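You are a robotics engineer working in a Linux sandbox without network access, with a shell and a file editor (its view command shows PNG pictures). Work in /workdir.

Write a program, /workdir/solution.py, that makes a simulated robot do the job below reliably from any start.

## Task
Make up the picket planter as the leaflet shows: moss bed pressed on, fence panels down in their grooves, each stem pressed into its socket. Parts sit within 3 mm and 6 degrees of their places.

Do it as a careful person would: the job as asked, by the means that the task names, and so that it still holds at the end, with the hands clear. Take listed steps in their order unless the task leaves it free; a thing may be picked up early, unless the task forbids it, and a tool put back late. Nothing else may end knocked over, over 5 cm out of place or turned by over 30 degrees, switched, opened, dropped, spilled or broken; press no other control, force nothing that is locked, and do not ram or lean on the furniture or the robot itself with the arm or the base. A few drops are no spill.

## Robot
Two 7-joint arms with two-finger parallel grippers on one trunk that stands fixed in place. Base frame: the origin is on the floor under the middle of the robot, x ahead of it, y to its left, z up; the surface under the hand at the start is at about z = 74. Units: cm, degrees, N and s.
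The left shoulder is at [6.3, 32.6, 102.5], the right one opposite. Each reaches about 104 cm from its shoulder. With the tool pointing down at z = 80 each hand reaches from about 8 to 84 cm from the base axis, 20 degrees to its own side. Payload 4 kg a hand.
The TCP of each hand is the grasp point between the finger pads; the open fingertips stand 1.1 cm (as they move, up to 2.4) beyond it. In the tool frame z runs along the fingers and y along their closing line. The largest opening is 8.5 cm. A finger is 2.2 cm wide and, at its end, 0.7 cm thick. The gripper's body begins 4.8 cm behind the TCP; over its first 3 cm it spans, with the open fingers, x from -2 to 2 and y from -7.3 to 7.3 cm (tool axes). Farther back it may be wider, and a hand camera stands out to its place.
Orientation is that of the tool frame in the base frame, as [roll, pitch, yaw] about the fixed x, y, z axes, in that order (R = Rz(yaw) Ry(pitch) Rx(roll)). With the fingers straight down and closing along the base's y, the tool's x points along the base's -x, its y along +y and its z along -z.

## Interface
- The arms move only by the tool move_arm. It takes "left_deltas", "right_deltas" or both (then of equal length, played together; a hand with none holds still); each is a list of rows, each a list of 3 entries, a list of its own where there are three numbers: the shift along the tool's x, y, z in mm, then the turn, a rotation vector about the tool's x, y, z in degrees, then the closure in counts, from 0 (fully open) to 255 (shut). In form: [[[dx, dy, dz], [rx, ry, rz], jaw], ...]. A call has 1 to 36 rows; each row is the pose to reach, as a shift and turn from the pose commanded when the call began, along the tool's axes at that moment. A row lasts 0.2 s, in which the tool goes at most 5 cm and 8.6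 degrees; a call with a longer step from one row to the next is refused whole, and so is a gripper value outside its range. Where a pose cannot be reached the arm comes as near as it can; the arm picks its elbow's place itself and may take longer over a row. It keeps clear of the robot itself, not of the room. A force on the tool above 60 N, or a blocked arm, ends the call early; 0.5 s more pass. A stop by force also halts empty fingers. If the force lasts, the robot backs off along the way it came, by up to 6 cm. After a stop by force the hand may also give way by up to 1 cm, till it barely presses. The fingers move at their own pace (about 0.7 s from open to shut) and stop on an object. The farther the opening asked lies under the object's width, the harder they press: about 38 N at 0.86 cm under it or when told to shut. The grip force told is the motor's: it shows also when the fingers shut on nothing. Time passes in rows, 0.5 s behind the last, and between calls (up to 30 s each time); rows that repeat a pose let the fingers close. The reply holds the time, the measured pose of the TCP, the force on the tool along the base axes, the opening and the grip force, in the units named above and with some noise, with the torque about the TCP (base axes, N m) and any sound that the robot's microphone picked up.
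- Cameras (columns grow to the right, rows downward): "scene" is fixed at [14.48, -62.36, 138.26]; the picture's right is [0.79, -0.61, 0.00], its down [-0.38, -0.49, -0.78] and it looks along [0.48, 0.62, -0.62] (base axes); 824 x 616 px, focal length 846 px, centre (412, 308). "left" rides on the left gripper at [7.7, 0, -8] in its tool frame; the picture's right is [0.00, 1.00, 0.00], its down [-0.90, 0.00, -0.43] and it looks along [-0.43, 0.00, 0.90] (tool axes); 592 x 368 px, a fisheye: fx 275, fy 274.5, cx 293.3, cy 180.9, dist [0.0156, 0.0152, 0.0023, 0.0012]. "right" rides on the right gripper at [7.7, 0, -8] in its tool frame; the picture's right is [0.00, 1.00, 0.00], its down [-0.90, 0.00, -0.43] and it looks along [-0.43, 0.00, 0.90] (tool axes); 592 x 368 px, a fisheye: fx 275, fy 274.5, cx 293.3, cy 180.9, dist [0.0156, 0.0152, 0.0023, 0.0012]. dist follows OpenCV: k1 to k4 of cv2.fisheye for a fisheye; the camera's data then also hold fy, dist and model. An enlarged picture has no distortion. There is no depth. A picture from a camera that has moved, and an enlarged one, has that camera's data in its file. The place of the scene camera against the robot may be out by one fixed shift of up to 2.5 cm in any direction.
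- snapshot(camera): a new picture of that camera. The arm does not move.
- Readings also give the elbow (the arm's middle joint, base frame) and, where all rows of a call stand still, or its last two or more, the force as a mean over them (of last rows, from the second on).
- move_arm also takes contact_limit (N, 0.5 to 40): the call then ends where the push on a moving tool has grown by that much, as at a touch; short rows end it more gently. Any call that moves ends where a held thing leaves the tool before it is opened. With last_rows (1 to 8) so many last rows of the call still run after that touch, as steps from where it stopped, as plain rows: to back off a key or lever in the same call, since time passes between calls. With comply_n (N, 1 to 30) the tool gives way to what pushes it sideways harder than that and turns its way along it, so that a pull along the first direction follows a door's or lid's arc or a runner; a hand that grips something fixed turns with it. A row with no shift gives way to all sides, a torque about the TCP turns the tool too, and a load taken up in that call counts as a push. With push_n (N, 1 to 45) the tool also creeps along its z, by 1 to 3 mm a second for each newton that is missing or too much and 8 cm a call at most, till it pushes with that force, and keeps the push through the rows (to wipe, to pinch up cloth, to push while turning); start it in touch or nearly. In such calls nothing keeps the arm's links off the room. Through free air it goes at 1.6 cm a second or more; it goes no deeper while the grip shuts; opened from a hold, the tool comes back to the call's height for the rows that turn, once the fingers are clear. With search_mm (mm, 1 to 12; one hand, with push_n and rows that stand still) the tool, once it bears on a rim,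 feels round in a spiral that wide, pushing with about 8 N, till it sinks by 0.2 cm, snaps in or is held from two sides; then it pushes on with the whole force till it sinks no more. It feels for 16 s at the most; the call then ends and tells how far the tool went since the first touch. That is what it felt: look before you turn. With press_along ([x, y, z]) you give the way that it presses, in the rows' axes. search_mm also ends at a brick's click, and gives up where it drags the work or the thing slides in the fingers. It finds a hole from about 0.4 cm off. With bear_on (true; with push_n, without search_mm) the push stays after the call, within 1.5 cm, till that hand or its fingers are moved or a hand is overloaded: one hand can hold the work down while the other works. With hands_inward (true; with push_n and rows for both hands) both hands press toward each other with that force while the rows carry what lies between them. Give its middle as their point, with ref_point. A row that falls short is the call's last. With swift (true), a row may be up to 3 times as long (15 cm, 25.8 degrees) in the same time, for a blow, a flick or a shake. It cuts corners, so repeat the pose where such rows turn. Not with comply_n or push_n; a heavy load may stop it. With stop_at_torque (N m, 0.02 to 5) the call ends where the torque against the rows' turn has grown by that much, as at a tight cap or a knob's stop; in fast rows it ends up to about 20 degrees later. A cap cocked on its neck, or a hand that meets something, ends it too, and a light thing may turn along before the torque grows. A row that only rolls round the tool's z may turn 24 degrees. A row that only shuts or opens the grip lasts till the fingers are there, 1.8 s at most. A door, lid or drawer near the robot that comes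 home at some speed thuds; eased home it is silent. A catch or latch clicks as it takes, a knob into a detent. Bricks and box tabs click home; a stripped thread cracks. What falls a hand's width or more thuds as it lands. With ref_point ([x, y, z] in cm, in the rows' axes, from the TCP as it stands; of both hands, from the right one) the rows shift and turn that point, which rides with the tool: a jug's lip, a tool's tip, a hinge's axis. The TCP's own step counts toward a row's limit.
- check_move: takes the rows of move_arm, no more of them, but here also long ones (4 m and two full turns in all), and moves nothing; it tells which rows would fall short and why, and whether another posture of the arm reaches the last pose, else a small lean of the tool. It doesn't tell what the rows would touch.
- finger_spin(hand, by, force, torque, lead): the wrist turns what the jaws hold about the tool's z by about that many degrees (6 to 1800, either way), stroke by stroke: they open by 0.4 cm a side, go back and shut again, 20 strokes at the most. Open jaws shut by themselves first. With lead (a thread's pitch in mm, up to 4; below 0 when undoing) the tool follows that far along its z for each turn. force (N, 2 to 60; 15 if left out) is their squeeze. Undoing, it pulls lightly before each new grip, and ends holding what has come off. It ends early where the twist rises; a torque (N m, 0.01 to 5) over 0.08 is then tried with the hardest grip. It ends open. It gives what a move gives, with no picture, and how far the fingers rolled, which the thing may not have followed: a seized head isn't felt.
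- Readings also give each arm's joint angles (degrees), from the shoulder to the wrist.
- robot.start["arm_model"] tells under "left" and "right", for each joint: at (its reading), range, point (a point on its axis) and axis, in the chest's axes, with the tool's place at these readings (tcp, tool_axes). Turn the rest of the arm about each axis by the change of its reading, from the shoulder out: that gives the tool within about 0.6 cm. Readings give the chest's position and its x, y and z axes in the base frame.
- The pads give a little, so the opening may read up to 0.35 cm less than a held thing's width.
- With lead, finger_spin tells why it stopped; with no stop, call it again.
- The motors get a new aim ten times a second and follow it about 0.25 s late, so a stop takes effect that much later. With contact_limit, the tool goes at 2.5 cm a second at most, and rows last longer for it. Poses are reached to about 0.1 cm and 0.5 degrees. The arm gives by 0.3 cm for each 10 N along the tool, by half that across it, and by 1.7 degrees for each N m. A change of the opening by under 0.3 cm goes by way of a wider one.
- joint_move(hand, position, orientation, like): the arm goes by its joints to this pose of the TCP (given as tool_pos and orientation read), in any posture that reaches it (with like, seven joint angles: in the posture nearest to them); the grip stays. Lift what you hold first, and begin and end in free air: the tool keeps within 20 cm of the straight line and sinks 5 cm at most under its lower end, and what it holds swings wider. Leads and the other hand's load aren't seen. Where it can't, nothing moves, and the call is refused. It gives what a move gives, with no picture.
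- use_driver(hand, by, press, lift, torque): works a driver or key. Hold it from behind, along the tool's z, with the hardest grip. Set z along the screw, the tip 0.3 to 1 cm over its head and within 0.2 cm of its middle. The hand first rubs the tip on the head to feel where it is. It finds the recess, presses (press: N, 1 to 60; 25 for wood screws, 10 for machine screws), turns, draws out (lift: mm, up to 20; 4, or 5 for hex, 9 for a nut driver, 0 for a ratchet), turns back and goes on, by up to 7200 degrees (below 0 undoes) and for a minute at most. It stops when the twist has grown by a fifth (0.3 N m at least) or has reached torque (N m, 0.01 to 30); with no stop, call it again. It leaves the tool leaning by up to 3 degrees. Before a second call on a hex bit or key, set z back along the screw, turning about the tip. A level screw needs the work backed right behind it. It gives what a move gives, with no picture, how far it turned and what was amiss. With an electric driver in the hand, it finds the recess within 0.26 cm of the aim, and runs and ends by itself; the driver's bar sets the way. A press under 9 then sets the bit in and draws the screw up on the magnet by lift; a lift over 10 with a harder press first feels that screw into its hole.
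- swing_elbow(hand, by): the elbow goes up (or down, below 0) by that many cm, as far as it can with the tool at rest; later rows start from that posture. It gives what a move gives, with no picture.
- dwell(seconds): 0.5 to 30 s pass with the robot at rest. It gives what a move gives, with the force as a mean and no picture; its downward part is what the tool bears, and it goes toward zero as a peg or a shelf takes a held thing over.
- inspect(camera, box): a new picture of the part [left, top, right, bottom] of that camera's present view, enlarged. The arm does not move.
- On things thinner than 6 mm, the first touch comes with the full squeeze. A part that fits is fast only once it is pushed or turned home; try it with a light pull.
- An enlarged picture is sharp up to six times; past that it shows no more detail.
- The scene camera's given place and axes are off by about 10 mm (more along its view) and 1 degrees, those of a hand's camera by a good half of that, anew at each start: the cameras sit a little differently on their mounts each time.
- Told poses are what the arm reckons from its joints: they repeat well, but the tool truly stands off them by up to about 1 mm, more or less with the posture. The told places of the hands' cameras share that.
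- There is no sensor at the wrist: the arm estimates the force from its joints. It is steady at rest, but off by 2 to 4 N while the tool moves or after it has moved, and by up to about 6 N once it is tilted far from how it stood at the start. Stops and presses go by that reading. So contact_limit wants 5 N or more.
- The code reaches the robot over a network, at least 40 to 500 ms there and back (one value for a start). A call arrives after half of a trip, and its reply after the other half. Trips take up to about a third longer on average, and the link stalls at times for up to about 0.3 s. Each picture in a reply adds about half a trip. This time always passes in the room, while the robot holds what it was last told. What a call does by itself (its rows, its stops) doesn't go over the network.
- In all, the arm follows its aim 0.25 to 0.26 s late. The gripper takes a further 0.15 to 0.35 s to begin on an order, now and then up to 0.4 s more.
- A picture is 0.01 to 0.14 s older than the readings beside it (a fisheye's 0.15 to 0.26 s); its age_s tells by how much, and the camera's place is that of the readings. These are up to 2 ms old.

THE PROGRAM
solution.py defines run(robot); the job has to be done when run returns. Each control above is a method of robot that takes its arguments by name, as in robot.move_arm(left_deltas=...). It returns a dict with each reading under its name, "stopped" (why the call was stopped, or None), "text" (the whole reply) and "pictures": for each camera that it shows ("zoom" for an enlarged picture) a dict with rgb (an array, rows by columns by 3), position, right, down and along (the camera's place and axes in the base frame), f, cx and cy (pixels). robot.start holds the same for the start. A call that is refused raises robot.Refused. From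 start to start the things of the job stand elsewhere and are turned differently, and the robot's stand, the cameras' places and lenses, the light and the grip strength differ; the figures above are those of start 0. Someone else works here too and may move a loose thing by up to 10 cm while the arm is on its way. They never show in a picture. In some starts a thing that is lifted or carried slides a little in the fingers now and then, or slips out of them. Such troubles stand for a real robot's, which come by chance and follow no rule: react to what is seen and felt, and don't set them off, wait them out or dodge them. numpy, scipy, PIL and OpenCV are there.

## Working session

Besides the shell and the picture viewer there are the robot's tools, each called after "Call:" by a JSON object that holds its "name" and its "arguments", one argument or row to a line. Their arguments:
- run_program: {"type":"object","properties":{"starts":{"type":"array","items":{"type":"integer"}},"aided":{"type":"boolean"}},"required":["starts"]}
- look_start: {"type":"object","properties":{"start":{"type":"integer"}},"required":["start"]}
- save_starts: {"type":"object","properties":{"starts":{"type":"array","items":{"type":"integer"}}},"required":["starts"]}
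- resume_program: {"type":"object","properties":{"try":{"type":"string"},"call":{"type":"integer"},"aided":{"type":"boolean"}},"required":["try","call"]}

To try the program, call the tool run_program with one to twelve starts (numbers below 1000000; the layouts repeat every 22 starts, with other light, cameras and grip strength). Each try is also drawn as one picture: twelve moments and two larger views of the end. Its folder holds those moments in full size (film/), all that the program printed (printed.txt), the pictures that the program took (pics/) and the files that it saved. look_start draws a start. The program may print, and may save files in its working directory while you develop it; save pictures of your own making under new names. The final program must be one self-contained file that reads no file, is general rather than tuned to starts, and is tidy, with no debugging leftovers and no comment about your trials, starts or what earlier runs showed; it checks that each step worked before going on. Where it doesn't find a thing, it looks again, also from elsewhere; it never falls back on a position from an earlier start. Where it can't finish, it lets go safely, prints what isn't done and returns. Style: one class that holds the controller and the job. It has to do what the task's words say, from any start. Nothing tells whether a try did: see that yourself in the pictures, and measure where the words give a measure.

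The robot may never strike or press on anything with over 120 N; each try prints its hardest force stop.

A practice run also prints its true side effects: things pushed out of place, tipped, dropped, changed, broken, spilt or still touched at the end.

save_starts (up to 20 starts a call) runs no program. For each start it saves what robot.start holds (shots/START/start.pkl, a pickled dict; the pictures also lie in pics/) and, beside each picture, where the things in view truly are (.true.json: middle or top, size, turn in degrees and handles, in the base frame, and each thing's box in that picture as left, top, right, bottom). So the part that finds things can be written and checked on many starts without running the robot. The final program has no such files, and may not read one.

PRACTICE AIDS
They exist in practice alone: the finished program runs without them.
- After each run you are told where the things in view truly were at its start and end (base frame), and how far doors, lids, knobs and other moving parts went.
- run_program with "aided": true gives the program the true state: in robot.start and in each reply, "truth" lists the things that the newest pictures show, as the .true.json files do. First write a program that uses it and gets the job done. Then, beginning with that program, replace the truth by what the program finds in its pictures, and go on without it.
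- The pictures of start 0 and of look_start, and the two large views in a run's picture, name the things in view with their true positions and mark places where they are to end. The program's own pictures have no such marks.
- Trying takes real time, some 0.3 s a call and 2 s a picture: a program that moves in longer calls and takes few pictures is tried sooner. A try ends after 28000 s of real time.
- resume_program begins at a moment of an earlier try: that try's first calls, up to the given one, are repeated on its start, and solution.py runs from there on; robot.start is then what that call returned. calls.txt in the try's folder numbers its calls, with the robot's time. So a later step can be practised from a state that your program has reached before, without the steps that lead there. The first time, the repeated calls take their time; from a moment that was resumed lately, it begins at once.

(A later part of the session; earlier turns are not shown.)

```bash
cd /workdir && sed -n 431,870p src/job.py
```

```text
            holes = [dark.flat[norm(plans.grid[..., :2] - end[:2], axis=-1).argmin()] for end in (2 * a - b, 2 * b - a)]
            if 1 < norm(a - b) < 8 and holes[0] >= holes[1]:
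                self.fixtures.append(towards(a, Z, a - b) @ block(about(8.6), about(1.3), (-0.2, 1.4)))
        self.fixtures += [thing.pose @ block(about(1.9), about(1.15), (0, 1.6))
                          for thing in self.things if thing.kind in PANELS]

    # ------------------------------------------------------------ planning

    def rate(self, hand, thing, grip, poses, rise=LIFT, slack=0.0):
        """How well the hand can take or leave the thing in each of the poses with that grip; -inf where it can't.

        With slack it may graze what stands about by that much.
        """
        tools, obstacles, blocks = poses @ grip.tool, self.obstacles(hand, thing, other_parked=True), gripper(grip.opening)
        obstacles[len(self.ground):] = grown(obstacles[len(self.ground):], -slack)
        stations = np.stack([tools, tools @ shift(z=-BACK / 2), tools @ shift(z=-BACK), shift(z=rise / 2) @ tools,
                             shift(z=rise) @ tools], 1)
        margin = postures(hand, self.shoulder[hand], stations.reshape(-1, 4, 4))[1].reshape(-1, 5).min(1)
        able, merit = margin > 8, np.full(len(poses), -np.inf)
        able[able] = gaps(tools[able, None] @ np.array([*blocks[:4], *gripper(grip.width)[:2]]), obstacles, 0.1) > 0.03
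        if able.any():
            room = self.room_for(hand, stations[able].reshape(-1, 4, 4), blocks[4:], obstacles)[2].reshape(-1, 5).min(1)
            merit[able] = np.where(room > 0.35, np.minimum(margin[able], 25) + 8 * np.minimum(room, 1.5), -np.inf)
        return merit

    def seats_for(self, thing):
        """The poses on the base in which the thing may go next: where no loose part lies, and on the far side first."""
        seats = np.array(self.open_seats(thing.kind))
        strays = [solid for other in self.loose() if other is not thing for solid in other.pose @ other.model.blocks]
        room = gaps(self.base.pose @ seats[:, None] @ thing.model.blocks, np.array([*self.fixtures, *strays]), 0.3)
        seats = seats[room == room.max()]
        return np.concatenate([seat @ thing.model.turns for seat in seats if seat[0, 3] == seats[0, 0, 3]])

    def rate_seats(self, hand, thing, grip, poses):
        """How well the thing, gripped in each of the poses, goes to each of its seats. Tulips keep their heading."""
        goals = self.base.pose @ self.seats_for(thing)
        turning = norm(turn_of((inv(poses)[:, None] @ goals).reshape(-1, 4, 4)), axis=1).reshape(len(poses), -1)
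        merit = self.rate(hand, thing, grip, goals, HOVER) if grip.firm else -np.inf
        return merit - turning / (2 if thing.kind in TULIPS else 30)

    def clear_spots(self, thing, rests):
        """Poses in which the thing, in one of the attitudes, would be on the board and clear of all else."""
        spots = np.array([self.board @ shift(x, y) @ turn(z=yaw) @ rest for rest in rests
                          for x in range(-12, 13, 4) for y in range(-36, 37, 8) for yaw in range(0, 360, 30)])
        blocks = spots[:, None] @ thing.model.blocks
        inside = abs(corners(inv(self.board @ BOARD_TOP) @ blocks)[:, :2]).reshape(len(spots), -1).max(1) < 0.97
        return spots[inside][gaps(blocks[inside], np.array([*self.fixtures, *self.standing(thing)])) > 2]

    def rate_spots(self, thing):
        """Poses in which the thing would lie clear on the board, and how well it gets from each to a seat."""
        spots = self.clear_spots(thing, thing.model.rests[-1:])
        setters = [SimpleNamespace(hand=hand, grip=grip, merit=self.rate_seats(hand, thing, grip, thing.pose[None]).max() - grip.cost)
                   for hand, grip in product(SIDE, thing.model.grips)]
        onward = np.full(len(spots), -np.inf)
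        for way, half in product(best_of(setters, 4) if len(spots) else (), HALF_TURNS):
            onward = np.maximum(onward, self.rate(way.hand, thing, way.grip, spots @ half) + way.merit)
        onward -= norm(spots[:, :3, 3] - thing.pose[:3, 3], axis=1) / 8
        able = onward > -np.inf
        return np.concatenate([spots[able] @ half for half in HALF_TURNS]), np.tile(onward[able], 2)

    def plan(self, thing, slack):
        """The best ways to take the thing so that it can go to a seat, or else so that it can be gripped anew."""
        leans = (0, -9, 9) if thing.kind == BED else (0,)
        takes = np.concatenate([thing.model.turns @ nudge_about(2 * Z, (0, 0, 0, 0, lean, 0)) for lean in leans])
        direct, takers = [], []
        for hand, grip in product(SIDE, thing.model.grips):
            take = self.rate(hand, thing, grip, thing.pose @ takes, slack=slack)
            take += self.whim() - grip.cost - 100 * abs(takes[:, 2, 0])
            if take.max() > -np.inf:
                merit = take + self.rate_seats(hand, thing, grip, thing.pose @ takes).max(1)
                direct.append(SimpleNamespace(merit=merit.max(), hand=hand, grip=grip, take=takes[merit.argmax()]))
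                takers.append(SimpleNamespace(merit=take.max(), hand=hand, grip=grip, take=takes[take.argmax()]))
        if best_of(direct) or not takers:
            return best_of(direct, 4)
        takers = best_of(takers, 6)
        if thing.kind in PANELS:
            for way in takers:
                way.merit += max((second.merit for second in second_grips(thing.model, way.grip)), default=-np.inf)
        else:
            spots, onward = self.rate_spots(thing)
            for way in takers:
                way.merit += np.max(self.rate(way.hand, thing, way.grip, spots) + onward) if len(spots) else -np.inf
        return best_of(takers, 4)

    # ------------------------------------------------------------ handling

    def approach(self, thing, way):
        """Bring the open hand in front of the thing. False where there is no free way."""
        self.set_fingers(way.hand, way.grip.opening)
        stops = self.way_to(way.hand, thing.pose @ way.take @ way.grip.tool @ shift(z=-BACK))
        return bool(stops) and self.move(way.hand, *stops)

    def grasp(self, thing, way):
        """Grip the thing after a last look at it. If the other hand holds it, that one lets go."""
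        hand, grip, take = way.hand, way.grip, way.take
        givers = [other for other in SIDE if self.held[other]]
        views = [self.look(each, corners(grown(thing.pose @ thing.model.blocks, 1))) for each in (hand, *givers)]
        spread = [0.3, 0.3, 0.3, 4, 4, 4] if givers else [0.5, 0.5, 0.001, 0.002, 0.002, 2]
        guesses = [shift(x, y) @ thing.pose for x, y in product((0, -0.5, 0.5), repeat=2)]
        pose, shares = self.fit_thing(thing, views, guesses, spread)
        if shares.max() < 0.35 or apart(pose, thing.pose)[0] > 1.3 + len(givers):
            self.lose(thing, "is not where it was seen")
        thing.pose, tool = pose, pose @ take @ grip.tool
        if self.move(hand, tool @ shift(z=-5), tool @ shift(z=-0.8), step=0.5, contact_limit=10):
            self.move(hand, tool, step=0.2, contact_limit=8)
        if apart(self.tool(hand), tool)[0] > 0.5:
            self.withdraw(hand)
            self.lose(thing, "was not reached by the fingers")
        if grip.feel:
            self.move(hand, tool @ shift(z=grip.feel), step=0.08, contact_limit=6)
            self.move(hand, self.tool(hand) @ shift(z=fingertip(grip.opening) - fingertip(grip.width)))
        self.set_fingers(hand, SHUT)
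        least, most = (0.6 * grip.width, 1.4 * grip.width) if grip.firm else (min(0.6 * grip.width, 0.35), grip.opening - 0.2)
        if not least < self.width(hand) < most:
            self.set_fingers(hand, grip.opening)
            self.withdraw(hand)
            self.lose(thing, "was missed by the fingers")
        for giver in givers:
            self.release(giver)
        self.held[hand], thing.grip, thing.width, thing.lost = thing, grip, self.width(hand), False
        thing.in_hand = inv(self.tool(hand)) @ pose @ take
        thing.in_hand[1, 3] = inv(grip.tool)[1, 3]
        thing.pose = self.tool(hand) @ thing.in_hand

    def pick(self, thing, way):
        """Grip the thing and lift it, unless it has fallen into a seat and is fast there."""
        self.grasp(thing, way)
        seat = self.seat_under(thing)
        if seat is not None and self.is_fast(way.hand, self.base.pose @ seat):
            self.leave_seated(way.hand, seat)
        elif not self.move(way.hand, shift(z=LIFT) @ self.tool(way.hand), step=1):
            raise RuntimeError(f"the {thing.kind} did not come up")

    def shove(self, thing):
        """Push a panel along by its end, so that it comes clear of the one it leans on. False where there is no room."""
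        stroke = np.array([shift(-x) for x in np.linspace(0, 6, 4)])
        ways = [SimpleNamespace(merit=self.rate(hand, thing, grip, thing.pose @ take @ stroke, slack=0.15).min() + self.whim(),
                                hand=hand, grip=grip, take=take)
                for hand, grip, take in product(SIDE, thing.model.shoves, HALF_TURNS)
                if gaps(thing.pose @ take @ stroke[None, :] @ thing.model.blocks, np.array(self.standing(thing)))[0] > -0.4]
        for way in best_of(ways, 4):
            self.park(OTHER[way.hand])
            if self.approach(thing, way):
                start, end = thing.pose @ way.take @ stroke[[0, -1]] @ way.grip.tool
                if self.move(way.hand, start, step=0.5, contact_limit=10):
                    self.move(way.hand, end, step=0.3, contact_limit=10)
                    thing.pose = thing.pose @ way.take @ shift(-max(0, apart(start, self.tool(way.hand))[0] - 1))
                    self.move(way.hand, thing.pose @ way.grip.tool)
                self.withdraw(way.hand)
                return True
        return False

    def bring(self, hand, pose, rise=0.0):
        """The tool pose that has the held thing in the given pose, or above it."""
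        return shift(z=rise) @ pose @ inv(self.held[hand].in_hand)

    def withdraw(self, hand):
        self.move(hand, self.tool(hand) @ shift(z=-BACK), step=1.5, contact_limit=20)

    def release(self, hand):
        thing, self.held[hand] = self.held[hand], None
        thing.in_hand = None
        self.set_fingers(hand, thing.grip.opening)
        self.withdraw(hand)

    def leave_seated(self, hand, seat):
        thing = self.held[hand]
        thing.seat, thing.pose = seat, self.base.pose @ seat
        self.release(hand)

    def put_down(self, hand, spots):
        """Lower the held thing onto the first of the spots that can be reached, and let go."""
        spot = spots[self.route(hand, *(self.bring(hand, spot, 4) for spot in spots))]
        if self.move(hand, self.bring(hand, spot, 1), contact_limit=8):
            self.move(hand, self.bring(hand, spot, 0.05), step=0.2, contact_limit=6)
        self.release(hand)

    def lay_down(self, hand):
        """Put the held thing on the board, such that it can be taken anew in a better grip."""
        thing = self.held[hand]
        spots, onward = self.rate_spots(thing)
        self.put_down(hand, spots[ranking(self.rate(hand, thing, thing.grip, spots) + onward)] if len(spots) else ())

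    def set_aside(self, hand):
        """Put the held thing on the board just as it hangs in the fingers; it is then to be looked for."""
        thing = self.held[hand]
        attitude = frame(axes=thing.pose[:3, :3])
        spots = self.clear_spots(thing, [shift(z=-corners(attitude @ thing.model.blocks)[:, 2].min()) @ attitude])
        self.put_down(hand, sorted(spots, key=lambda spot: np.dot(apart(spot, thing.pose), (1, 0.1)))[:40])
        thing.lost = True

    def pass_on(self, hand):
        """Hold the thing up for the other hand, which takes it in a grip that is good for setting it."""
        thing, taker = self.held[hand], OTHER[hand]
        spots = shift(48, 0, 104) @ nudges(self.chance.normal(0, (0, 6, 0, 110, 110, 110), (500, 6)))

        def ease(which, grip, poses):
            own_side = SIDE[which] * (wrist_of(poses @ grip.tool) - poses[:, :3, 3])[:, 1]
            return self.rate(which, thing, grip, poses) + np.minimum(own_side, 20)

        holding, ways = ease(hand, thing.grip, spots), second_grips(thing.model, thing.grip)
        for way in ways:
            merit = holding + ease(taker, way.grip, spots @ way.take)
            way.hand, way.spot = taker, spots[merit.argmax()]
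            way.merit += merit.max() + self.rate_seats(taker, thing, way.grip, thing.pose[None]).max() + self.whim()
        for way in best_of(ways, 4):
            self.park(taker)
            self.route(hand, self.bring(hand, way.spot))
            if self.approach(thing, way):
                self.grasp(thing, way)
                self.withdraw(hand)
                return
        raise RuntimeError(f"the {thing.kind} could not be handed over")

    def measure(self, hand, seat, leeway):
        """Look at the held thing and the planter with both cameras.

        Renews how the thing sits in the hand and where the planter stands; gives the seat's pose.
        """
        thing, tool, goal = self.held[hand], self.tool(hand), self.base.pose @ seat
        points = np.vstack([corners(thing.pose @ thing.model.blocks), corners(grown(goal @ thing.model.blocks[:1], 4))])
        views = [self.look(hand, points), self.look(OTHER[hand], points)]

        def sight(view, body):
            def place(p):
                camera = view.camera if view.hand == hand else nudge_about(goal[:3, 3], p[12:]) @ view.camera
                pose = tool @ nudge(p[:6]) @ thing.in_hand if body is thing else nudge_about(goal[:3, 3], p[6:12]) @ body.pose
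                return inv(camera) @ pose
            return view, body.model.body, place, None, self.covers(view, body)

        part, planter = [sight(view, thing) for view in views], [sight(view, body) for view in views for body in self.anchors()]
        loose, arms = thing.model.play, np.array([0.15, 0.15, 0.1, 0.02, 0.02, 0.4, 0.1, 0.1, 0.1, 0.2, 0.2, 0.2])
        found, _ = fit(planter, np.zeros(18), [*loose, *arms], (0.4, 0.25, 0.12))
        merits = backing(views, [uncovered(view, tool @ gripper(self.width(hand))[:7]) for view in views], thing.model)
        starts = [np.zeros(6)]
        if leeway:
            starts = [(x, 0, z, 0, tilt, 0) for x, z, tilt in product((0, -1.2, 1.2), (0, -0.7, 0.7), (0, -10, 10))]
            swings = nudges(np.outer(np.arange(-70, 71, 2), (0, 0, 0, 0, 1, 0)))
            slid, _ = evolve(lambda slides: merits(tool @ slides @ thing.in_hand), swings, np.array(loose) / 2, self.chance)
            starts.append(np.r_[slid[:3, 3], turn_of(slid)])
        fits = [fit(part, [*start, *found[6:]], [*loose, *arms / 100], (0.6, 0.35, 0.2, 0.1)) for start in starts]
        backed = merits(tool @ nudges(np.array([values[:6] for values, _ in fits])) @ thing.in_hand)
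        agreed = [np.nansum(shares) - 0.03 * norm(values[:6] / loose) for values, shares in fits]
        found = fits[np.argmax(agreed + (1 + self.setbacks) * backed)][0]
        found, shares = fit(part + planter, found, [*loose, *arms / 2], (0.25, 0.15, 0.1, 0.06))
        if not (np.nanmin(shares[:2], initial=1) > 0.3 and shares[1] > 0.3 and np.nanmean(shares[2:]) > 0.3):
            raise RuntimeError(f"the {thing.kind} could not be made out in the hand")
        thing.in_hand = nudge(found[:6]) @ thing.in_hand
        thing.pose, thing.grip = tool @ thing.in_hand, thing.grip._replace(tool=inv(thing.in_hand))
        self.put_base(nudge_about(goal[:3, 3], found[6:12] * (1, 1, 1, 0, 0, 1)) @ self.base.pose)
        if norm(found[3:6]) > 20:
            raise RuntimeError(f"the {thing.kind} has turned in the fingers")
        return self.base.pose @ seat

    def watch(self, hand, goal):
        """Bring the other hand to where it sees the held thing over its seat and is out of the way."""
        thing, tool = self.held[hand], self.bring(hand, goal)
        sides = [cos(35) * side * tool[:3, 1] + sin(35) * Z for side in (-1, 1)]
        keep_out = grown(np.concatenate([tool @ shift(z=-back) @ gripper(thing.grip.opening) for back in (0, BACK)]), 1.5)
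        points = thing.model.body.points
        points = points[points[:, 2] < PANEL_HEIGHT + 0.1]
        self.aim_camera(OTHER[hand], carry(thing.pose, points[::len(points) // 60]), sides, keep_out=keep_out[6:])

    def line_up(self, hand, seat):
        """Bring the held thing's foot just over its seat; gives the seat's pose."""
        thing, model = self.held[hand], self.held[hand].model
        for attempt in range(3):
            before, goal = thing.pose, self.measure(hand, seat, attempt == 0)
            miss = max(misplacement(thing.pose, shift(z=HOVER) @ goal, model), apart(before, thing.pose)[1] / 8)
            self.move(hand, self.bring(hand, goal, HOVER))
            if miss < 0.4:
                break
        for _ in range(5):
            self.move(hand, self.bring(hand, goal, model.entry), step=0.5, contact_limit=8)
            if misplacement(thing.pose, shift(z=thing.pose[2, 3] - goal[2, 3]) @ goal, model) < 0.07:
                break
        return goal

    def insert(self, hand, seat, goal):
        """Put the lined-up thing in. A panel is seen to run in both grooves; the other parts are heard to snap."""
        thing, model = self.held[hand], self.held[hand].model
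        self.heard = ""
        if not model.snaps:
            self.move(hand, self.bring(hand, goal, model.entry - 1.6), step=0.15, contact_limit=6)
            goal = self.measure(hand, seat, False)
            if misplacement(thing.pose, shift(z=model.entry - 1.6) @ goal, model) > 0.5:
                return False
        for force in (13, 22) if model.snaps else (6, 10):
            self.press(hand, goal, force)
            if "snap" in self.heard if model.snaps else thing.pose[2, 3] < goal[2, 3] + 0.2:
                return True
        return False

    def seat(self, hand, seats):
        """Put the held thing into one of the seats and let go of it."""
        thing = self.held[hand]
        seat = seats[self.route(hand, *(self.bring(hand, goal, HOVER) for goal in self.base.pose @ seats))]
        self.watch(hand, self.base.pose @ seat)
        for _ in range(2):
            goal = self.line_up(hand, seat)
            if self.insert(hand, seat, goal) or self.is_fast(hand, goal):
                self.leave_seated(hand, seat)
                return
        raise RuntimeError(f"the {thing.kind} did not go home")

    def is_fast(self, hand, goal):
        """Draw the held thing back up with a light pull; True where it is in its seat and holds against that."""
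        thing = self.held[hand]
        above = shift(z=goal[2, 3] + HOVER - thing.pose[2, 3]) @ self.tool(hand)
        if self.move(hand, above, step=0.2, contact_limit=7):
            return False
        if misplacement(thing.pose, goal, thing.model) < 0.5:
            return True
        self.move(hand, above, step=0.2, contact_limit=20)
        return False

    def press(self, hand, goal, force):
        """Push the held thing down to its seat, till it resists by that force, and ease off."""
        model, idle = self.held[hand].model, self.readings[hand + "_contact_force"][2]
        rise = min(0.6, self.held[hand].pose[2, 3] - goal[2, 3])
        if self.move(hand, self.bring(hand, goal, rise), step=0.25, contact_limit=force):
            self.move(hand, self.bring(hand, goal, -0.05 * force if model.snaps else -0.1), step=0.07, contact_limit=force)
        surplus = self.readings[hand + "_contact_force"][2] - idle - 3
        if surplus > 0:
            self.move(hand, shift(z=0.03 * surplus) @ self.tool(hand))

    # ------------------------------------------------------------ the steps

    def prepare(self):
        for hand in SIDE:
            self.swing(hand, self.parking(hand))
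        self.find_base()
        for hand in SIDE:
            self.swing(hand, self.parking(hand))
            if not self.calibrate(hand):
                raise RuntimeError(f"the {hand} camera could not be calibrated")
        views = self.survey()
        self.find_room(views)
        self.find_parts(views)
        self.find_holders(views)
        self.fix_base()

    def fetch(self, kind):
        """Pick up a loose part of that kind: first one that has fallen, else the nearest to the planter."""
        loose = sorted(self.loose(kind), key=lambda thing: 30 * is_level(thing) + apart(thing.pose, self.base.pose)[0] + self.whim())
        for slack, thing in product((0, 0.25, 0.5), loose):
            if not (slack or is_level(thing) or self.locate(thing)):
                self.lose(thing, "is not where it was seen")
            for way in self.plan(thing, slack):
                self.park(OTHER[way.hand])
                if self.approach(thing, way):
                    self.pick(thing, way)
                    return
        if not any(self.shove(thing) for thing in loose if kind in PANELS and not is_level(thing)):
            raise RuntimeError(f"no {kind} can be taken")

    def deliver(self, hand):
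        """Set the held part or, where its grip will not do for that, see to a better one."""
        thing = self.held[hand]
        seats = self.seats_for(thing)[ranking(self.rate_seats(hand, thing, thing.grip, thing.pose[None])[0])]
        if len(seats):
            self.seat(hand, seats)
        elif thing.kind in PANELS:
            self.pass_on(hand)
        else:
            self.lay_down(hand)

    def inspect_planter(self):
        """Look at both halves of the planter and see that panels and stems are in their seats."""
        for hand, side in SIDE.items():
            self.park(OTHER[hand])
            parts = [thing for thing in self.placed() if thing.kind != BED and side * thing.seat[1, 3] > 0]
            points = np.vstack([corners(thing.pose @ thing.model.blocks) for thing in parts])
            views = []
            for way in (-1, 1):
                self.aim_camera(hand, points, [unit(np.array([way, 0.6 * side, 0.8]))])
                views.append(self.look(hand, points))
            for thing in parts:
                pose, shares = self.fit_thing(thing, views, [thing.pose], [0.3, 0.3, 0.3, 2, 2, 2])
                if shares.max() < 0.35 or apart(pose, thing.pose)[0] > 1:
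                    self.lose(thing, "is not in its seat")
        self.checked = True

    def advance(self):
        """Take the next step: add a part, in the leaflet's order, or at last inspect the planter."""
        kind = next((kind for kind in SEATS if self.open_seats(kind)), None)
        if kind is None:
            self.inspect_planter()
        elif not any(self.held.values()):
            self.fetch(kind)
        for hand in [hand for hand in SIDE if self.held[hand]]:
            self.deliver(hand)

    def retreat(self, hand):
        """Park the hand in the planned posture; where no way is found, it goes straight up first."""
        try:
            self.park(hand)
        except RuntimeError:
            self.move(hand, shift(z=max(0, TABLE + 28 - self.tool(hand)[2, 3])) @ self.tool(hand), contact_limit=20)
        self.swing(hand, self.parking(hand))

    def clear_work(self, let_go):
        for hand in SIDE:
            self.retreat(hand)
        for hand in SIDE:
            if let_go and self.held[hand]:
                self.set_aside(hand)
                self.retreat(hand)

    def recover(self):
        """Clear the work and, unless a part stays in hand, look for everything anew and from other places."""
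        self.clear_work(let_go=self.setbacks == TRIES // 2)
        if self.board is not None and not any(self.held.values()):
            views = self.survey((3 * cos(130 * self.setbacks), 5 * sin(130 * self.setbacks)))
            self.find_again(views)
            self.follow_base(views)

    def persist(self, step, *arguments):
        """Try a step till it works out; False if it never does."""
        for self.setbacks in range(TRIES):
            try:
                if self.setbacks:
                    self.recover()
                step(*arguments)
                return True
            except (RuntimeError, self.robot.Refused) as trouble:
                print(f"Setback: {trouble}.")
        return False

    def run(self):
        going = self.persist(self.prepare)
        for _ in range(MOST_STEPS):
            going = going and not self.checked and self.persist(self.advance)
        self.persist(self.clear_work, True)
        missing = [f"{len(self.open_seats(kind))} x {kind}" for kind in SEATS if self.open_seats(kind)]
        print("The planter is made up." if self.checked else "Not done: " + ", ".join(missing or ["the last check"]))


def run(robot):
    PlanterJob(robot).run()
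```

```bash
cd /workdir && cat src/dbg.py src/drop.py dev.py ed.py lg.sh t14.py t5.py
```

```text
import pickle,time,traceback,os
np.set_printoptions(precision=2,suppress=True,linewidth=200)
LOG=open('log.txt','w')
def log(*a): print(*a,file=LOG); LOG.flush()
_fit=fit
LAST={}
def fit(sights,start,spread,reaches):
    r=_fit(sights,start,spread,reaches); LAST['r']=r; return r
_scan=scan
def scan(plans,paint,poses,*a):
    r=_scan(plans,paint,poses,*a); log('   scan',list(paint),round(float(r[0]),2),None if r[1] is None else r[1][:3,3]); return r
class Spy:
    def __init__(s,r): s.r=r; s.start=r.start; s.Refused=r.Refused; s.truth={}; s.n=0; s.take(r.start)
    def take(s,rep):
        t=rep.get('truth')
        if t: s.new=(t['things'] if isinstance(t,dict) else t)
    def __getattr__(s,name):
        def call(**k):
            rep=getattr(s.r,name)(**k); s.n+=1; s.take(rep)
            ex=[l for l in rep['text'].split('\n') if not l.startswith(('left_','right_','chest','time_s','truth')) and 'joints allow' not in l]
            if name in('move_arm','joint_move') and (rep['stopped'] or ex): log(f'   #{s.n}',name,rep['stopped'],[e[:200] for e in ex])
            return rep
        return call
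def strip(t): return None if t is None else {k:(v._asdict() if k=='grip' and v else v) for k,v in vars(t).items() if k!='model'}
class Dbg(PlanterJob):
    def __init__(s,robot):
        super().__init__(robot); s.nv=0; os.makedirs('views',exist_ok=True)
    def true(s,thing):
        T=[t for t in getattr(s.robot,'new',[]) if thing.kind.split()[0] in t['name'] and thing.kind.split()[1] in t['name']]
        if not T: return ''
        c=middle_of(thing); t=min(T,key=lambda t:norm(t['centre']-c))
        return f"true d={np.array(t['centre'])-c} yaw {t['yaw']} tilt {t['tilt']}"
    def say(s,thing):
        p=thing.pose; ax=p[:3,2] if p[2,2]<.7 else p[:3,0]
        return f"{thing.kind} {middle_of(thing)} yaw {np.degrees(np.arctan2(ax[1],ax[0])):.1f} tilt {np.degrees(np.arccos(min(1,p[2,2]))):.1f} {s.true(thing)}"
    def look(s,hand,points=None):
        v=super().look(hand,points); s.nv+=1; v.n=s.nv
        d=dict(vars(v)); d['rgb']=cv2.imencode('.jpg',v.rgb.astype(np.uint8),[1,97,cv2.IMWRITE_JPEG_SAMPLING_FACTOR,cv2.IMWRITE_JPEG_SAMPLING_FACTOR_444])[1]
        d['state']=dict(things=[strip(t) for t in s.things],readings={k:x for k,x in s.readings.items() if k not in('pictures','truth','arm_model')},base=strip(s.base),board=s.board,leaflet=s.leaflet,ground=s.ground,fixtures=s.fixtures,mount=s.mount,shoulder=s.shoulder,truth=getattr(s.robot,'new',None),call=s.robot.n)
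        pickle.dump(d,open(f'views/{s.nv:03d}.pkl','wb')); return v
    def calibrate(s,hand):
        r=super().calibrate(hand); log('calibrate',hand,r,*LAST['r'],'v',s.nv,'cpu',time.process_time()); return r
    def fit_thing(s,thing,views,guesses,spread):
        t=time.process_time(); r=super().fit_thing(thing,views,guesses,spread); old=thing.pose; thing.pose=r[0]
        log('  fit',[v.n for v in views],views[0].hand[0],r[1],'moved',np.round(apart(old,r[0]),2),s.say(thing),f'{time.process_time()-t:.1f}s'); thing.pose=old; return r
    def find_parts(s,views):
        t=time.process_time(); n=len(s.things); super().find_parts(views); log('parts',[v.n for v in views],f'{time.process_time()-t:.1f}s')
        for t in s.things[n:]: log('    ',s.say(t))
    def grasp(s,thing,w):
        g=thing.pose@w.take@w.grip.tool
        log('  pick',w.hand,'merit',round(w.merit,1),'at',w.grip.tool[:3,3],'w',w.grip.width,'cost',round(w.grip.cost,1),'z',g[:3,2],'x',g[:3,0],'call',s.robot.n); super().grasp(thing,w); log('  got',s.width(w.hand))
    def set_fingers(s,hand,opening):
        super().set_fingers(hand,opening)
        if opening==SHUT and s.board is not None: log('   shut',s.width(hand),s.readings[hand+'_contact_force'])
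    def put_down(s,hand,spots): th=s.held[hand]; super().put_down(hand,spots); log('  laid',s.say(th),'call',s.robot.n)
    def press(s,hand,goal,force): super().press(hand,goal,force); log('  pressed',hand,(inv(s.base.pose)@goal)[:3,3],'z',s.tool(hand)[:3,2],s.heard)
    def move(s,hand,*stops,**k):
        r=super().move(hand,*stops,**k); e=apart(stops[-1],s.tool(hand))
        if not r or k.get('step',1)<.16: log(f'   #{s.robot.n} move',hand[0],r,k,'left',(stops[-1]-s.tool(hand))[:3,3],round(e[1],1),'F',s.readings[hand+'_contact_force'],'w',s.width(hand),'' if r or 'contact_limit' in k else (s.readings[hand+'_joint angles'],postures(hand,s.shoulder[hand],stops[-1][None])[:2]))
        return r
    def measure(s,hand,seat,leeway):
        th=s.held[hand]; t=time.process_time()
        try: g=super().measure(hand,seat,leeway)
        finally: p,sh=LAST['r']; log('  meas',[s.nv-1,s.nv],sh,'grip',p[:6],'base',p[6:9],'w',p[12:15],f'{time.process_time()-t:.1f}s')
        log('       off',(th.pose-g)[:3,3],turn_of(th.pose@inv(g)),s.true(th)); return g
    def aim_camera(s,hand,points,sides,*a,**k):
        super().aim_camera(hand,points,sides,*a,**k); eye=(s.tool(hand)@CAMERA)[:3,3]; d=eye-points.mean(0)
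        log('  aim',hand[0],unit(d),round(norm(d)),'side',round((np.array(sides)@unit(d)).max(),2),'hidden',round(screened(points,eye,np.array([*s.fixtures,*s.standing(a[0] if a else None),*s.arm(OTHER[hand],empty=True)])).mean(),2))
    def advance(s):
        log(f'== {next((k for k in SEATS if s.open_seats(k)),None)} call {s.robot.n} t={s.readings["time_s"]} cpu {time.process_time():.0f}')
        try: super().advance()
        except Exception as e: log('!! ',repr(e),'call',s.robot.n,'view',s.nv); raise
    def recover(s):
        try: super().recover()
        except Exception as e: log('!!R ',repr(e),'call',s.robot.n,'view',s.nv); raise
    def search(s,thing,views):
        r=super().search(thing,views); old=thing.pose; thing.pose=(r+[old])[0]; log('  search',[v.n for v in views][::9],len(r),s.backing_for(thing,views)(thing.pose[None]),s.say(thing)); thing.pose=old; return r
def run(robot):
    j=Dbg(Spy(robot))
    try: j.run()
    finally: log('end calls',j.robot.n,'views',j.nv,'t',j.readings['time_s'],'cpu',time.process_time())


class Drop(Dbg):
    def __init__(s,robot):
        super().__init__(robot); s.rng=np.random.default_rng(int(abs(sum(robot.start['left_tool_pos']))*100+robot.start['pictures']['left']['rgb'].sum()%1000))
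    def drop(s,hand,how):
        th=s.held[hand]; th.dropped=True; log('  DROP',how,s.say(th),'call',s.robot.n)
        s.held[hand]=None; th.in_hand=None; s.set_fingers(hand,th.grip.opening+.5); s.lose(th,'was dropped for practice')
    def due(s,th): return th is not None and th.kind in DROPS and not getattr(th,'dropped',False)
    def pick(s,thing,w):
        super().pick(thing,w); r=s.rng
        if s.due(s.held[w.hand]) and r.random()<PLOW:
            c=middle_of(thing); s.move(w.hand,nudge_about(c,(r.normal(0,.5),r.choice([-1,1])*r.uniform(.3,1.3),r.uniform(-1,1),r.normal(0,4),r.normal(0,4),r.normal(0,6)))@s.tool(w.hand),contact_limit=8); s.drop(w.hand,'low')
    def line_up(s,hand,seat):
        if s.due(s.held[hand]): s.drop(hand,'hover')
        return super().line_up(hand,seat)
    def shove(s,t):
        r=super().shove(t); log('  shove',r,s.say(t),'call',s.robot.n); return r
    def advance(s):
        if not any(s.open_seats(k) for k in ONLY): s.checked=True; return
        o=s.open_seats; kind=next(k for k in SEATS if k in ONLY and o(k))
        log(f'== {kind} call {s.robot.n} t={s.readings["time_s"]} cpu {time.process_time():.0f}')
        try:
            if not any(s.held.values()): s.fetch(kind)
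            for hand in [h for h in SIDE if s.held[h]]: s.deliver(hand)
        except Exception as e: log('!! ',repr(e),'call',s.robot.n,'view',s.nv); raise
Dbg=Drop
import pickle,time,glob,os,json,sys
for _f in ('head','geo','body','pic','parts','find','job'):
    exec(compile(open(f'/workdir/src/{_f}.py').read(),f'/workdir/src/{_f}.py','exec'))
from PIL import Image
np.set_printoptions(precision=2,suppress=True,linewidth=190)
def view(run,n):
    if not run.startswith('runs'): run=sorted(glob.glob(f'runs/*{run}'))[-1]
    v=SimpleNamespace(**pickle.load(open(f'{run}/views/{n:03d}.pkl','rb'))); v.rgb=cv2.imdecode(v.rgb,1).astype(np.float32); v.colours={}; return v
def job_at(v):
    s=v.state; j=PlanterJob.__new__(PlanterJob)
    j.things=[SimpleNamespace(**{"lost":False,**t},model=KIT[t['kind']]) for t in s['things']]
    j.base=j.things[0] if j.things else SimpleNamespace(**s['base'],model=KIT[BASE]) if s['base'] else None
    j.chance=np.random.default_rng(0); j.setbacks=0; j.leaflet=s.get("leaflet"); j.readings=s["readings"]; j.held=dict.fromkeys(SIDE)
    for k in('board','ground','fixtures','mount','shoulder'): setattr(j,k,s[k])
    for t in j.things:
        if t.grip is not None: t.grip=Grip(**{'feel':0,**(t.grip if isinstance(t.grip,dict) else vars(t.grip))})
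        if t.in_hand is not None: j.held[min(SIDE,key=lambda h:apart(j.tool(h)@t.in_hand,t.pose)[0])]=t
    return j
def u8(a,s=1):
    a=np.clip(a,0,255).astype(np.uint8)
    if a.ndim==2: a=np.dstack([a]*3)
    return cv2.resize(a,None,fx=s,fy=s,interpolation=cv2.INTER_AREA if s<1 else cv2.INTER_CUBIC) if s!=1 else a.copy()
def out(ims,c=3,n='v/a.png'):
    H=max(i.shape[0] for i in ims);W=max(i.shape[1] for i in ims);o=np.zeros((H*((len(ims)+c-1)//c),W*min(c,len(ims)),3),np.uint8)
    for k,i in enumerate(ims): o[k//c*H:k//c*H+i.shape[0],k%c*W:k%c*W+i.shape[1]]=u8(i)
    Image.fromarray(o).save(n)
def truth(n):
    T={}
    for m in range(n%22,26,22):
      for c in ('scene','left','right'):
        for t in json.load(open(f'shots/{m}/pics/000_{c}.true.json'))['things']: T[(t['name'],tuple(t['centre']))]=t
    return list(T.values())
def draw(view,body,pose,reach=.1,cue=None,covers=np.zeros((0,4,4)),s=1,im=None):
    if im is None: im=u8(view.rgb,s)
    m=match_edges(view,body,pose,reach,cue,covers)
    if m:
        e=misfit(view,m,pose)
        for u,ee,w in zip(pixels(view,carry(pose,m.points)),e,m.weight):
            cv2.circle(im,tuple(int(round(16*((k+.5)*s-.5))) for k in u),14,(0,0,255) if abs(ee)<max(1.2,.05*m.per_cm) and w>.3 else (255,0,0),-1,cv2.LINE_AA,4)
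    return im
def overlay(v,j,things,s=1):
    im=u8(v.rgb,s)
    for t in things: draw(v,t.model.body,inv(v.camera)@t.pose,covers=j.covers(v,t),s=s,im=im)
    return im
def sub(f,a,b,n=1):
    f=f'/workdir/src/{f}.py'; s=open(f).read(); assert s.count(a)>=1,(f,a); assert n==0 or s.count(a)==n,(f,a,s.count(a)); open(f,'w').write(s.replace(a,b))
def meth(name,new,f='job'):
    """replace a method/function by name"""
    import re
    f=f'/workdir/src/{f}.py'; s=open(f).read()
    m=re.search(r'^( *)def '+name+r'\(.*?(?=^\1(?:def |# ---)|^\S(?<![)\]])|\Z)',s[:],re.S|re.M) if False else None
    L=s.split('\n'); i=next(k for k,l in enumerate(L) if l.lstrip().startswith(f'def {name}(') and len(l)-len(l.lstrip()) in(0,4) and (f.endswith('job.py') and l.startswith('    ') or not f.endswith('job.py') and not l.startswith(' ')))
    ind=len(L[i])-len(L[i].lstrip()); k=i+1
    while k<len(L) and (not L[k].strip() or len(L[k])-len(L[k].lstrip())>ind): k+=1
    while not L[k-1].strip(): k-=1
    L[i:k]=new.strip('\n').split('\n') if new.strip() else []
    open(f,'w').write('\n'.join(L))
#!/bin/bash
grep -v "scan\|  aim\|^parts\|calibrate\|planter base\|^     [a-z]\|  got" runs/$1/log.txt | sed -e 's/RuntimeError//; s/long panel/LP/g; s/contact_limit/cl/; s/  */ /g; s/ [0-9.]*s$//' | cut -c1-${2:-165}
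from dev import *
v=view('020_start77',120); j=job_at(v); th=j.loose(YELLOW)[0]
takes=th.model.turns
for hand in SIDE:
  for g in th.model.grips:
    r=j.rate(hand,th,g,th.pose@takes); s=j.rate_seats(hand,th,g,th.pose@takes).max()
    tools=th.pose@takes@g.tool; k=tools[:,2,2].argmin()
    ob=j.obstacles(hand,th,True); bl=gripper(g.opening)
    print(hand,g.cost,r.max(),round(s,1),'z',tools[k,:3,2],'margin',postures(hand,j.shoulder[hand],tools[k:k+1])[1],'tips',gaps(tools[k:k+1,None]@np.array([*bl[:4]]),ob),gaps(tools[k:k+1,None]@gripper(g.width)[:2],ob),'body',gaps(tools[k:k+1,None]@bl[4:],ob))
out([overlay(v,j,[th])],1)
from dev import *
import re
from multiprocessing import Pool
def cases(pat='runs/018*'):
    C=[]
    for run in sorted(glob.glob(pat)):
        L=open(run+'/log.txt').read()
        C+=[(run,int(a)) for a in re.findall(r"!!  RuntimeError\('the [a-z ]+ (?:was dropped|slipped).*\n(?:.*\n)*?  search \[(\d+),",L)]
    return C
OLD=[('runs/015_start48',35),('runs/015_start51',25),('runs/016_start64',28)]
def setup(run,a):
    V=[view(run,n) for n in range(a,a+10)]; j=job_at(V[0])
    if j.leaflet is None: j.leaflet=pickle.load(open('LF.pkl','rb'))[int(run.split('start')[1])%22][0]
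    th=([t for t in j.things if t.lost] or [t for t in j.things if t.grip is not None and t.seat is None])[0]; th.lost=True
    T=[t for v in V[::-1] for t in v.state['truth'] or [] if all(w in t['name'] for w in th.kind.split())]
    T=max(T,key=lambda t:min([norm(np.array(t['centre'])-middle_of(o)) for o in j.things if o is not th and o.kind==th.kind]+[9]))
    return j,V,th,T
def err(th,T):
    p=th.pose; return f"d={np.array(T['centre'])-middle_of(th)} yaw {(np.degrees(np.arctan2(p[1,0],p[0,0]))+90)%180-90:.0f}/{(T['yaw']+90)%180-90:.0f} tilt {np.degrees(np.arccos(p[2,2])):.0f}/{T['tilt']}"
def one(c):
    j,V,th,T=setup(*c); p0=th.pose; o=f"{c[0][5:]} {c[1]} {np.array(T['centre'])}"
    for k in range(1):
        t=time.time(); th.pose=p0; r=j.search(th,V); th.pose=(r+[p0])[0]; o+=f" | {len(r)} {j.backing_for(th,V)(th.pose[None])[0]:.2f} {err(th,T)}"
        if c[0]>'runs/018' and r:
            W=[view(c[0],c[1]+10+i) for i in range(2,5)]; jj=job_at(W[0]); j.readings=jj.readings; it=iter(W); j.look=lambda *a:next(it); j.park=j.aim_camera=lambda *a:0
            f=j.fit_thing; j.fit_thing=lambda *a:(setattr(j,'r',f(*a)),j.r)[1]; ok=j.locate(th); del j.fit_thing; o+=f' => {ok} {j.r[1]} {err(th,T)}'
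    return o+f' {time.time()-t:.1f}s'
if __name__=='__main__':
    for l in Pool(2).imap(one,OLD+cases(sys.argv[1] if sys.argv[1:] else 'runs/018*')): print(l,flush=True)
```

```bash
cd /workdir && ./lg.sh 021_start78 190 | grep -n "==\|!!\|DROP\|search\|fit \[" | tail -50
```

```text
79: fit [87, 88, 89] l [0.47 0.81 0.36] moved [0.33 1.89] short panel [61.58 12.45 78.4 ] yaw 75.9 tilt 89.7 true d=[-0.08 -0.05 -0.1 ] yaw -14.0 tilt 90
80:== short panel call 355 t=691.9 cpu 65
81: fit [92, 93, 94] l [0.81 0.81 0.84] moved [0.14 1.48] short panel [61.57 12.48 78.25] yaw 76.4 tilt 90.0 true d=[-0.07 -0.08 0.05] yaw -14.0 tilt 90
82: fit [92, 93, 94] l [0.8 0.82 0.83] moved [0.14 1.47] short panel [61.57 12.48 78.24] yaw 76.4 tilt 90.0 true d=[-0.07 -0.08 0.06] yaw -14.0 tilt 90
84: fit [95] l [0.84] moved [0.12 0. ] short panel [61.45 12.5 78.24] yaw 76.4 tilt 90.0 true d=[ 0.05 -0.1 0.06] yaw -14.0 tilt 90
87: fit [96, 97] r [0.78 0.84] moved [0.12 2.53] short panel [ 48.51 -4.77 104.54] yaw -80.9 tilt 79.9 true d=[-0.11 0.27 -0.04] yaw -109.0 tilt 78
89:== short panel call 381 t=755.5 cpu 71
97:== short panel call 394 t=785.0 cpu 73
99: fit [102] l [0.68] moved [0.57 0.35] short panel [58.34 13.72 78.2 ] yaw -0.4 tilt 0.0 true d=[-0.54 0.18 -0.1 ] yaw 0.0 tilt 5
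101: DROP low short panel [57.81 12.62 81.43] yaw -9.9 tilt 1.4 true d=[-0.51 0.08 -0.13] yaw -10.0 tilt 1 call 403
102:!! ('the short panel was dropped for practice') call 404 view 102
103: search [103, 112] 1 [0.64] short panel [57.66 13.67 76.76] yaw 94.7 tilt 87.5 true d=[-0.06 -0.17 0.04] yaw 5.0 tilt 90
104: fit [113, 114, 115] l [0.78 0.61 0.46] moved [0.38 2.74] short panel [57.62 13.41 76.89] yaw 94.6 tilt 90.2 true d=[-0.02 0.09 -0.09] yaw 5.0 tilt 90
105: fit [113, 114, 115] l [0.78 0.61 0.47] moved [0.38 2.74] short panel [57.62 13.41 76.89] yaw 94.6 tilt 90.2 true d=[-0.02 0.09 -0.09] yaw 5.0 tilt 90
106:== short panel call 456 t=894.3 cpu 85
107: fit [118, 119, 120] l [0.78 0.85 0.74] moved [0.12 0.95] short panel [57.6 13.38 76.78] yaw 94.5 tilt 90.1 true d=[0. 0.12 0.02] yaw 5.0 tilt 90
108: fit [118, 119, 120] l [0.78 0.85 0.74] moved [0.12 0.95] short panel [57.6 13.38 76.78] yaw 94.5 tilt 90.1 true d=[0. 0.12 0.02] yaw 5.0 tilt 90
110: fit [121] r [0.89] moved [0.2 0.21] short panel [57.63 13.57 76.78] yaw 94.7 tilt 90.1 true d=[-0.03 -0.07 0.02] yaw 5.0 tilt 90
114: fit [122, 123] l [0.85 0.87] moved [0.19 0.54] short panel [ 49.24 -7.58 105.81] yaw 60.7 tilt 53.1 true d=[-0.14 -0.12 -0.11] yaw -17.0 tilt 53
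116:== short panel call 484 t=964.7 cpu 92
124:== yellow tulip call 497 t=991.7 cpu 94
126: fit [128] r [0.82] moved [0.07 2.06] yellow tulip [ 63.04 -40.96 82.3 ] yaw -2.1 tilt 0.0 true d=[-0.04 -0.04 0. ] yaw -90.0 tilt 0
128: DROP low yellow tulip [ 62.76 -41.85 86.15] yaw -3.0 tilt 3.1 true d=[-0.06 -0.05 -0.05] yaw -91.0 tilt 3 call 506
129:!! ('the yellow tulip was dropped for practice') call 507 view 128
130: search [129, 138] 1 [0.51] yellow tulip [ 72.57 -39.14 76.09] yaw 72.8 tilt 84.5 true d=[-0.07 0.04 0.11] yaw -21.0 tilt 86
131: fit [139, 140] r [0.62 0.62] moved [0.39 1.76] yellow tulip [ 72.46 -39.12 76.29] yaw 72.4 tilt 85.8 true d=[ 0.04 0.02 -0.09] yaw -21.0 tilt 86
132:== yellow tulip call 556 t=1094.3 cpu 105
133: fit [143, 144] r [0.62 0.58] moved [0.07 0.14] yellow tulip [ 72.48 -39.1 76.23] yaw 72.4 tilt 85.7 true d=[ 0.02 0. -0.03] yaw -21.0 tilt 86
135: fit [145] r [0.58] moved [0.12 0.23] yellow tulip [ 72.49 -39.22 76.23] yaw 72.7 tilt 85.7 true d=[ 0.01 0.12 -0.03] yaw -21.0 tilt 86
142:== yellow tulip call 580 t=1157.8 cpu 111
144: fit [148] r [0.84] moved [0.32 0.28] yellow tulip [ 52.44 -47.43 82.3 ] yaw -0.3 tilt 0.0 true d=[ 0.06 -0.07 0. ] yaw -90.0 tilt 0
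146: DROP low yellow tulip [ 52.34 -46.62 86.2 ] yaw 73.6 tilt 5.1 true d=[-0.04 0.02 0. ] yaw -91.0 tilt 5 call 589
147:!! ('the yellow tulip was dropped for practice') call 590 view 148
148: search [149, 158] 1 [0.56] yellow tulip [ 55.54 -40.39 76.36] yaw 81.4 tilt 82.1 true d=[-0.04 -0.01 -0.16] yaw 170.0 tilt 87
149: fit [159, 160] r [0.69 0.58] moved [0.68 5.68] yellow tulip [ 55.61 -40.35 76.36] yaw 82.3 tilt 87.6 true d=[-0.11 -0.05 -0.16] yaw 170.0 tilt 87
150:== yellow tulip call 639 t=1260.6 cpu 122
151: fit [163, 164] r [0.58 0.6 ] moved [0.25 1.13] yellow tulip [ 55.43 -40.4 76.14] yaw 82.5 tilt 87.9 true d=[ 0.07 -0. 0.06] yaw 170.0 tilt 87
152:!! ('no yellow tulip can be taken') call 643 view 164
153:== yellow tulip call 688 t=1339.3 cpu 130
154: fit [177, 178] r [0.53 0.47] moved [0.09 2.04] yellow tulip [ 55.46 -40.34 76.16] yaw 82.6 tilt 88.1 true d=[ 0.04 -0.06 0.04] yaw 170.0 tilt 87
155:!! ('no yellow tulip can be taken') call 692 view 178
156:== yellow tulip call 737 t=1413.3 cpu 137
157: fit [191, 192] r [0.55 0.52] moved [0.28 2.93] yellow tulip [ 55.46 -40.48 75.98] yaw 82.2 tilt 87.6 true d=[0.04 0.08 0.22] yaw 170.0 tilt 87
158:!! ('no yellow tulip can be taken') call 741 view 192
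159:== yellow tulip call 786 t=1491.7 cpu 144
160: fit [205, 206] r [0.47 0.55] moved [0.17 2.45] yellow tulip [ 55.54 -40.4 76.25] yaw 82.4 tilt 86.2 true d=[-0.04 -0. -0.05] yaw 170.0 tilt 87
161:!! ('no yellow tulip can be taken') call 790 view 206
162:== yellow tulip call 835 t=1571.3 cpu 151
163: fit [219, 220] r [0.56 0.6 ] moved [0.43 3.29] yellow tulip [ 55.55 -40.36 76.29] yaw 83.1 tilt 89.3 true d=[-0.05 -0.04 -0.09] yaw 170.0 tilt 87
164:!! ('no yellow tulip can be taken') call 839 view 220
```

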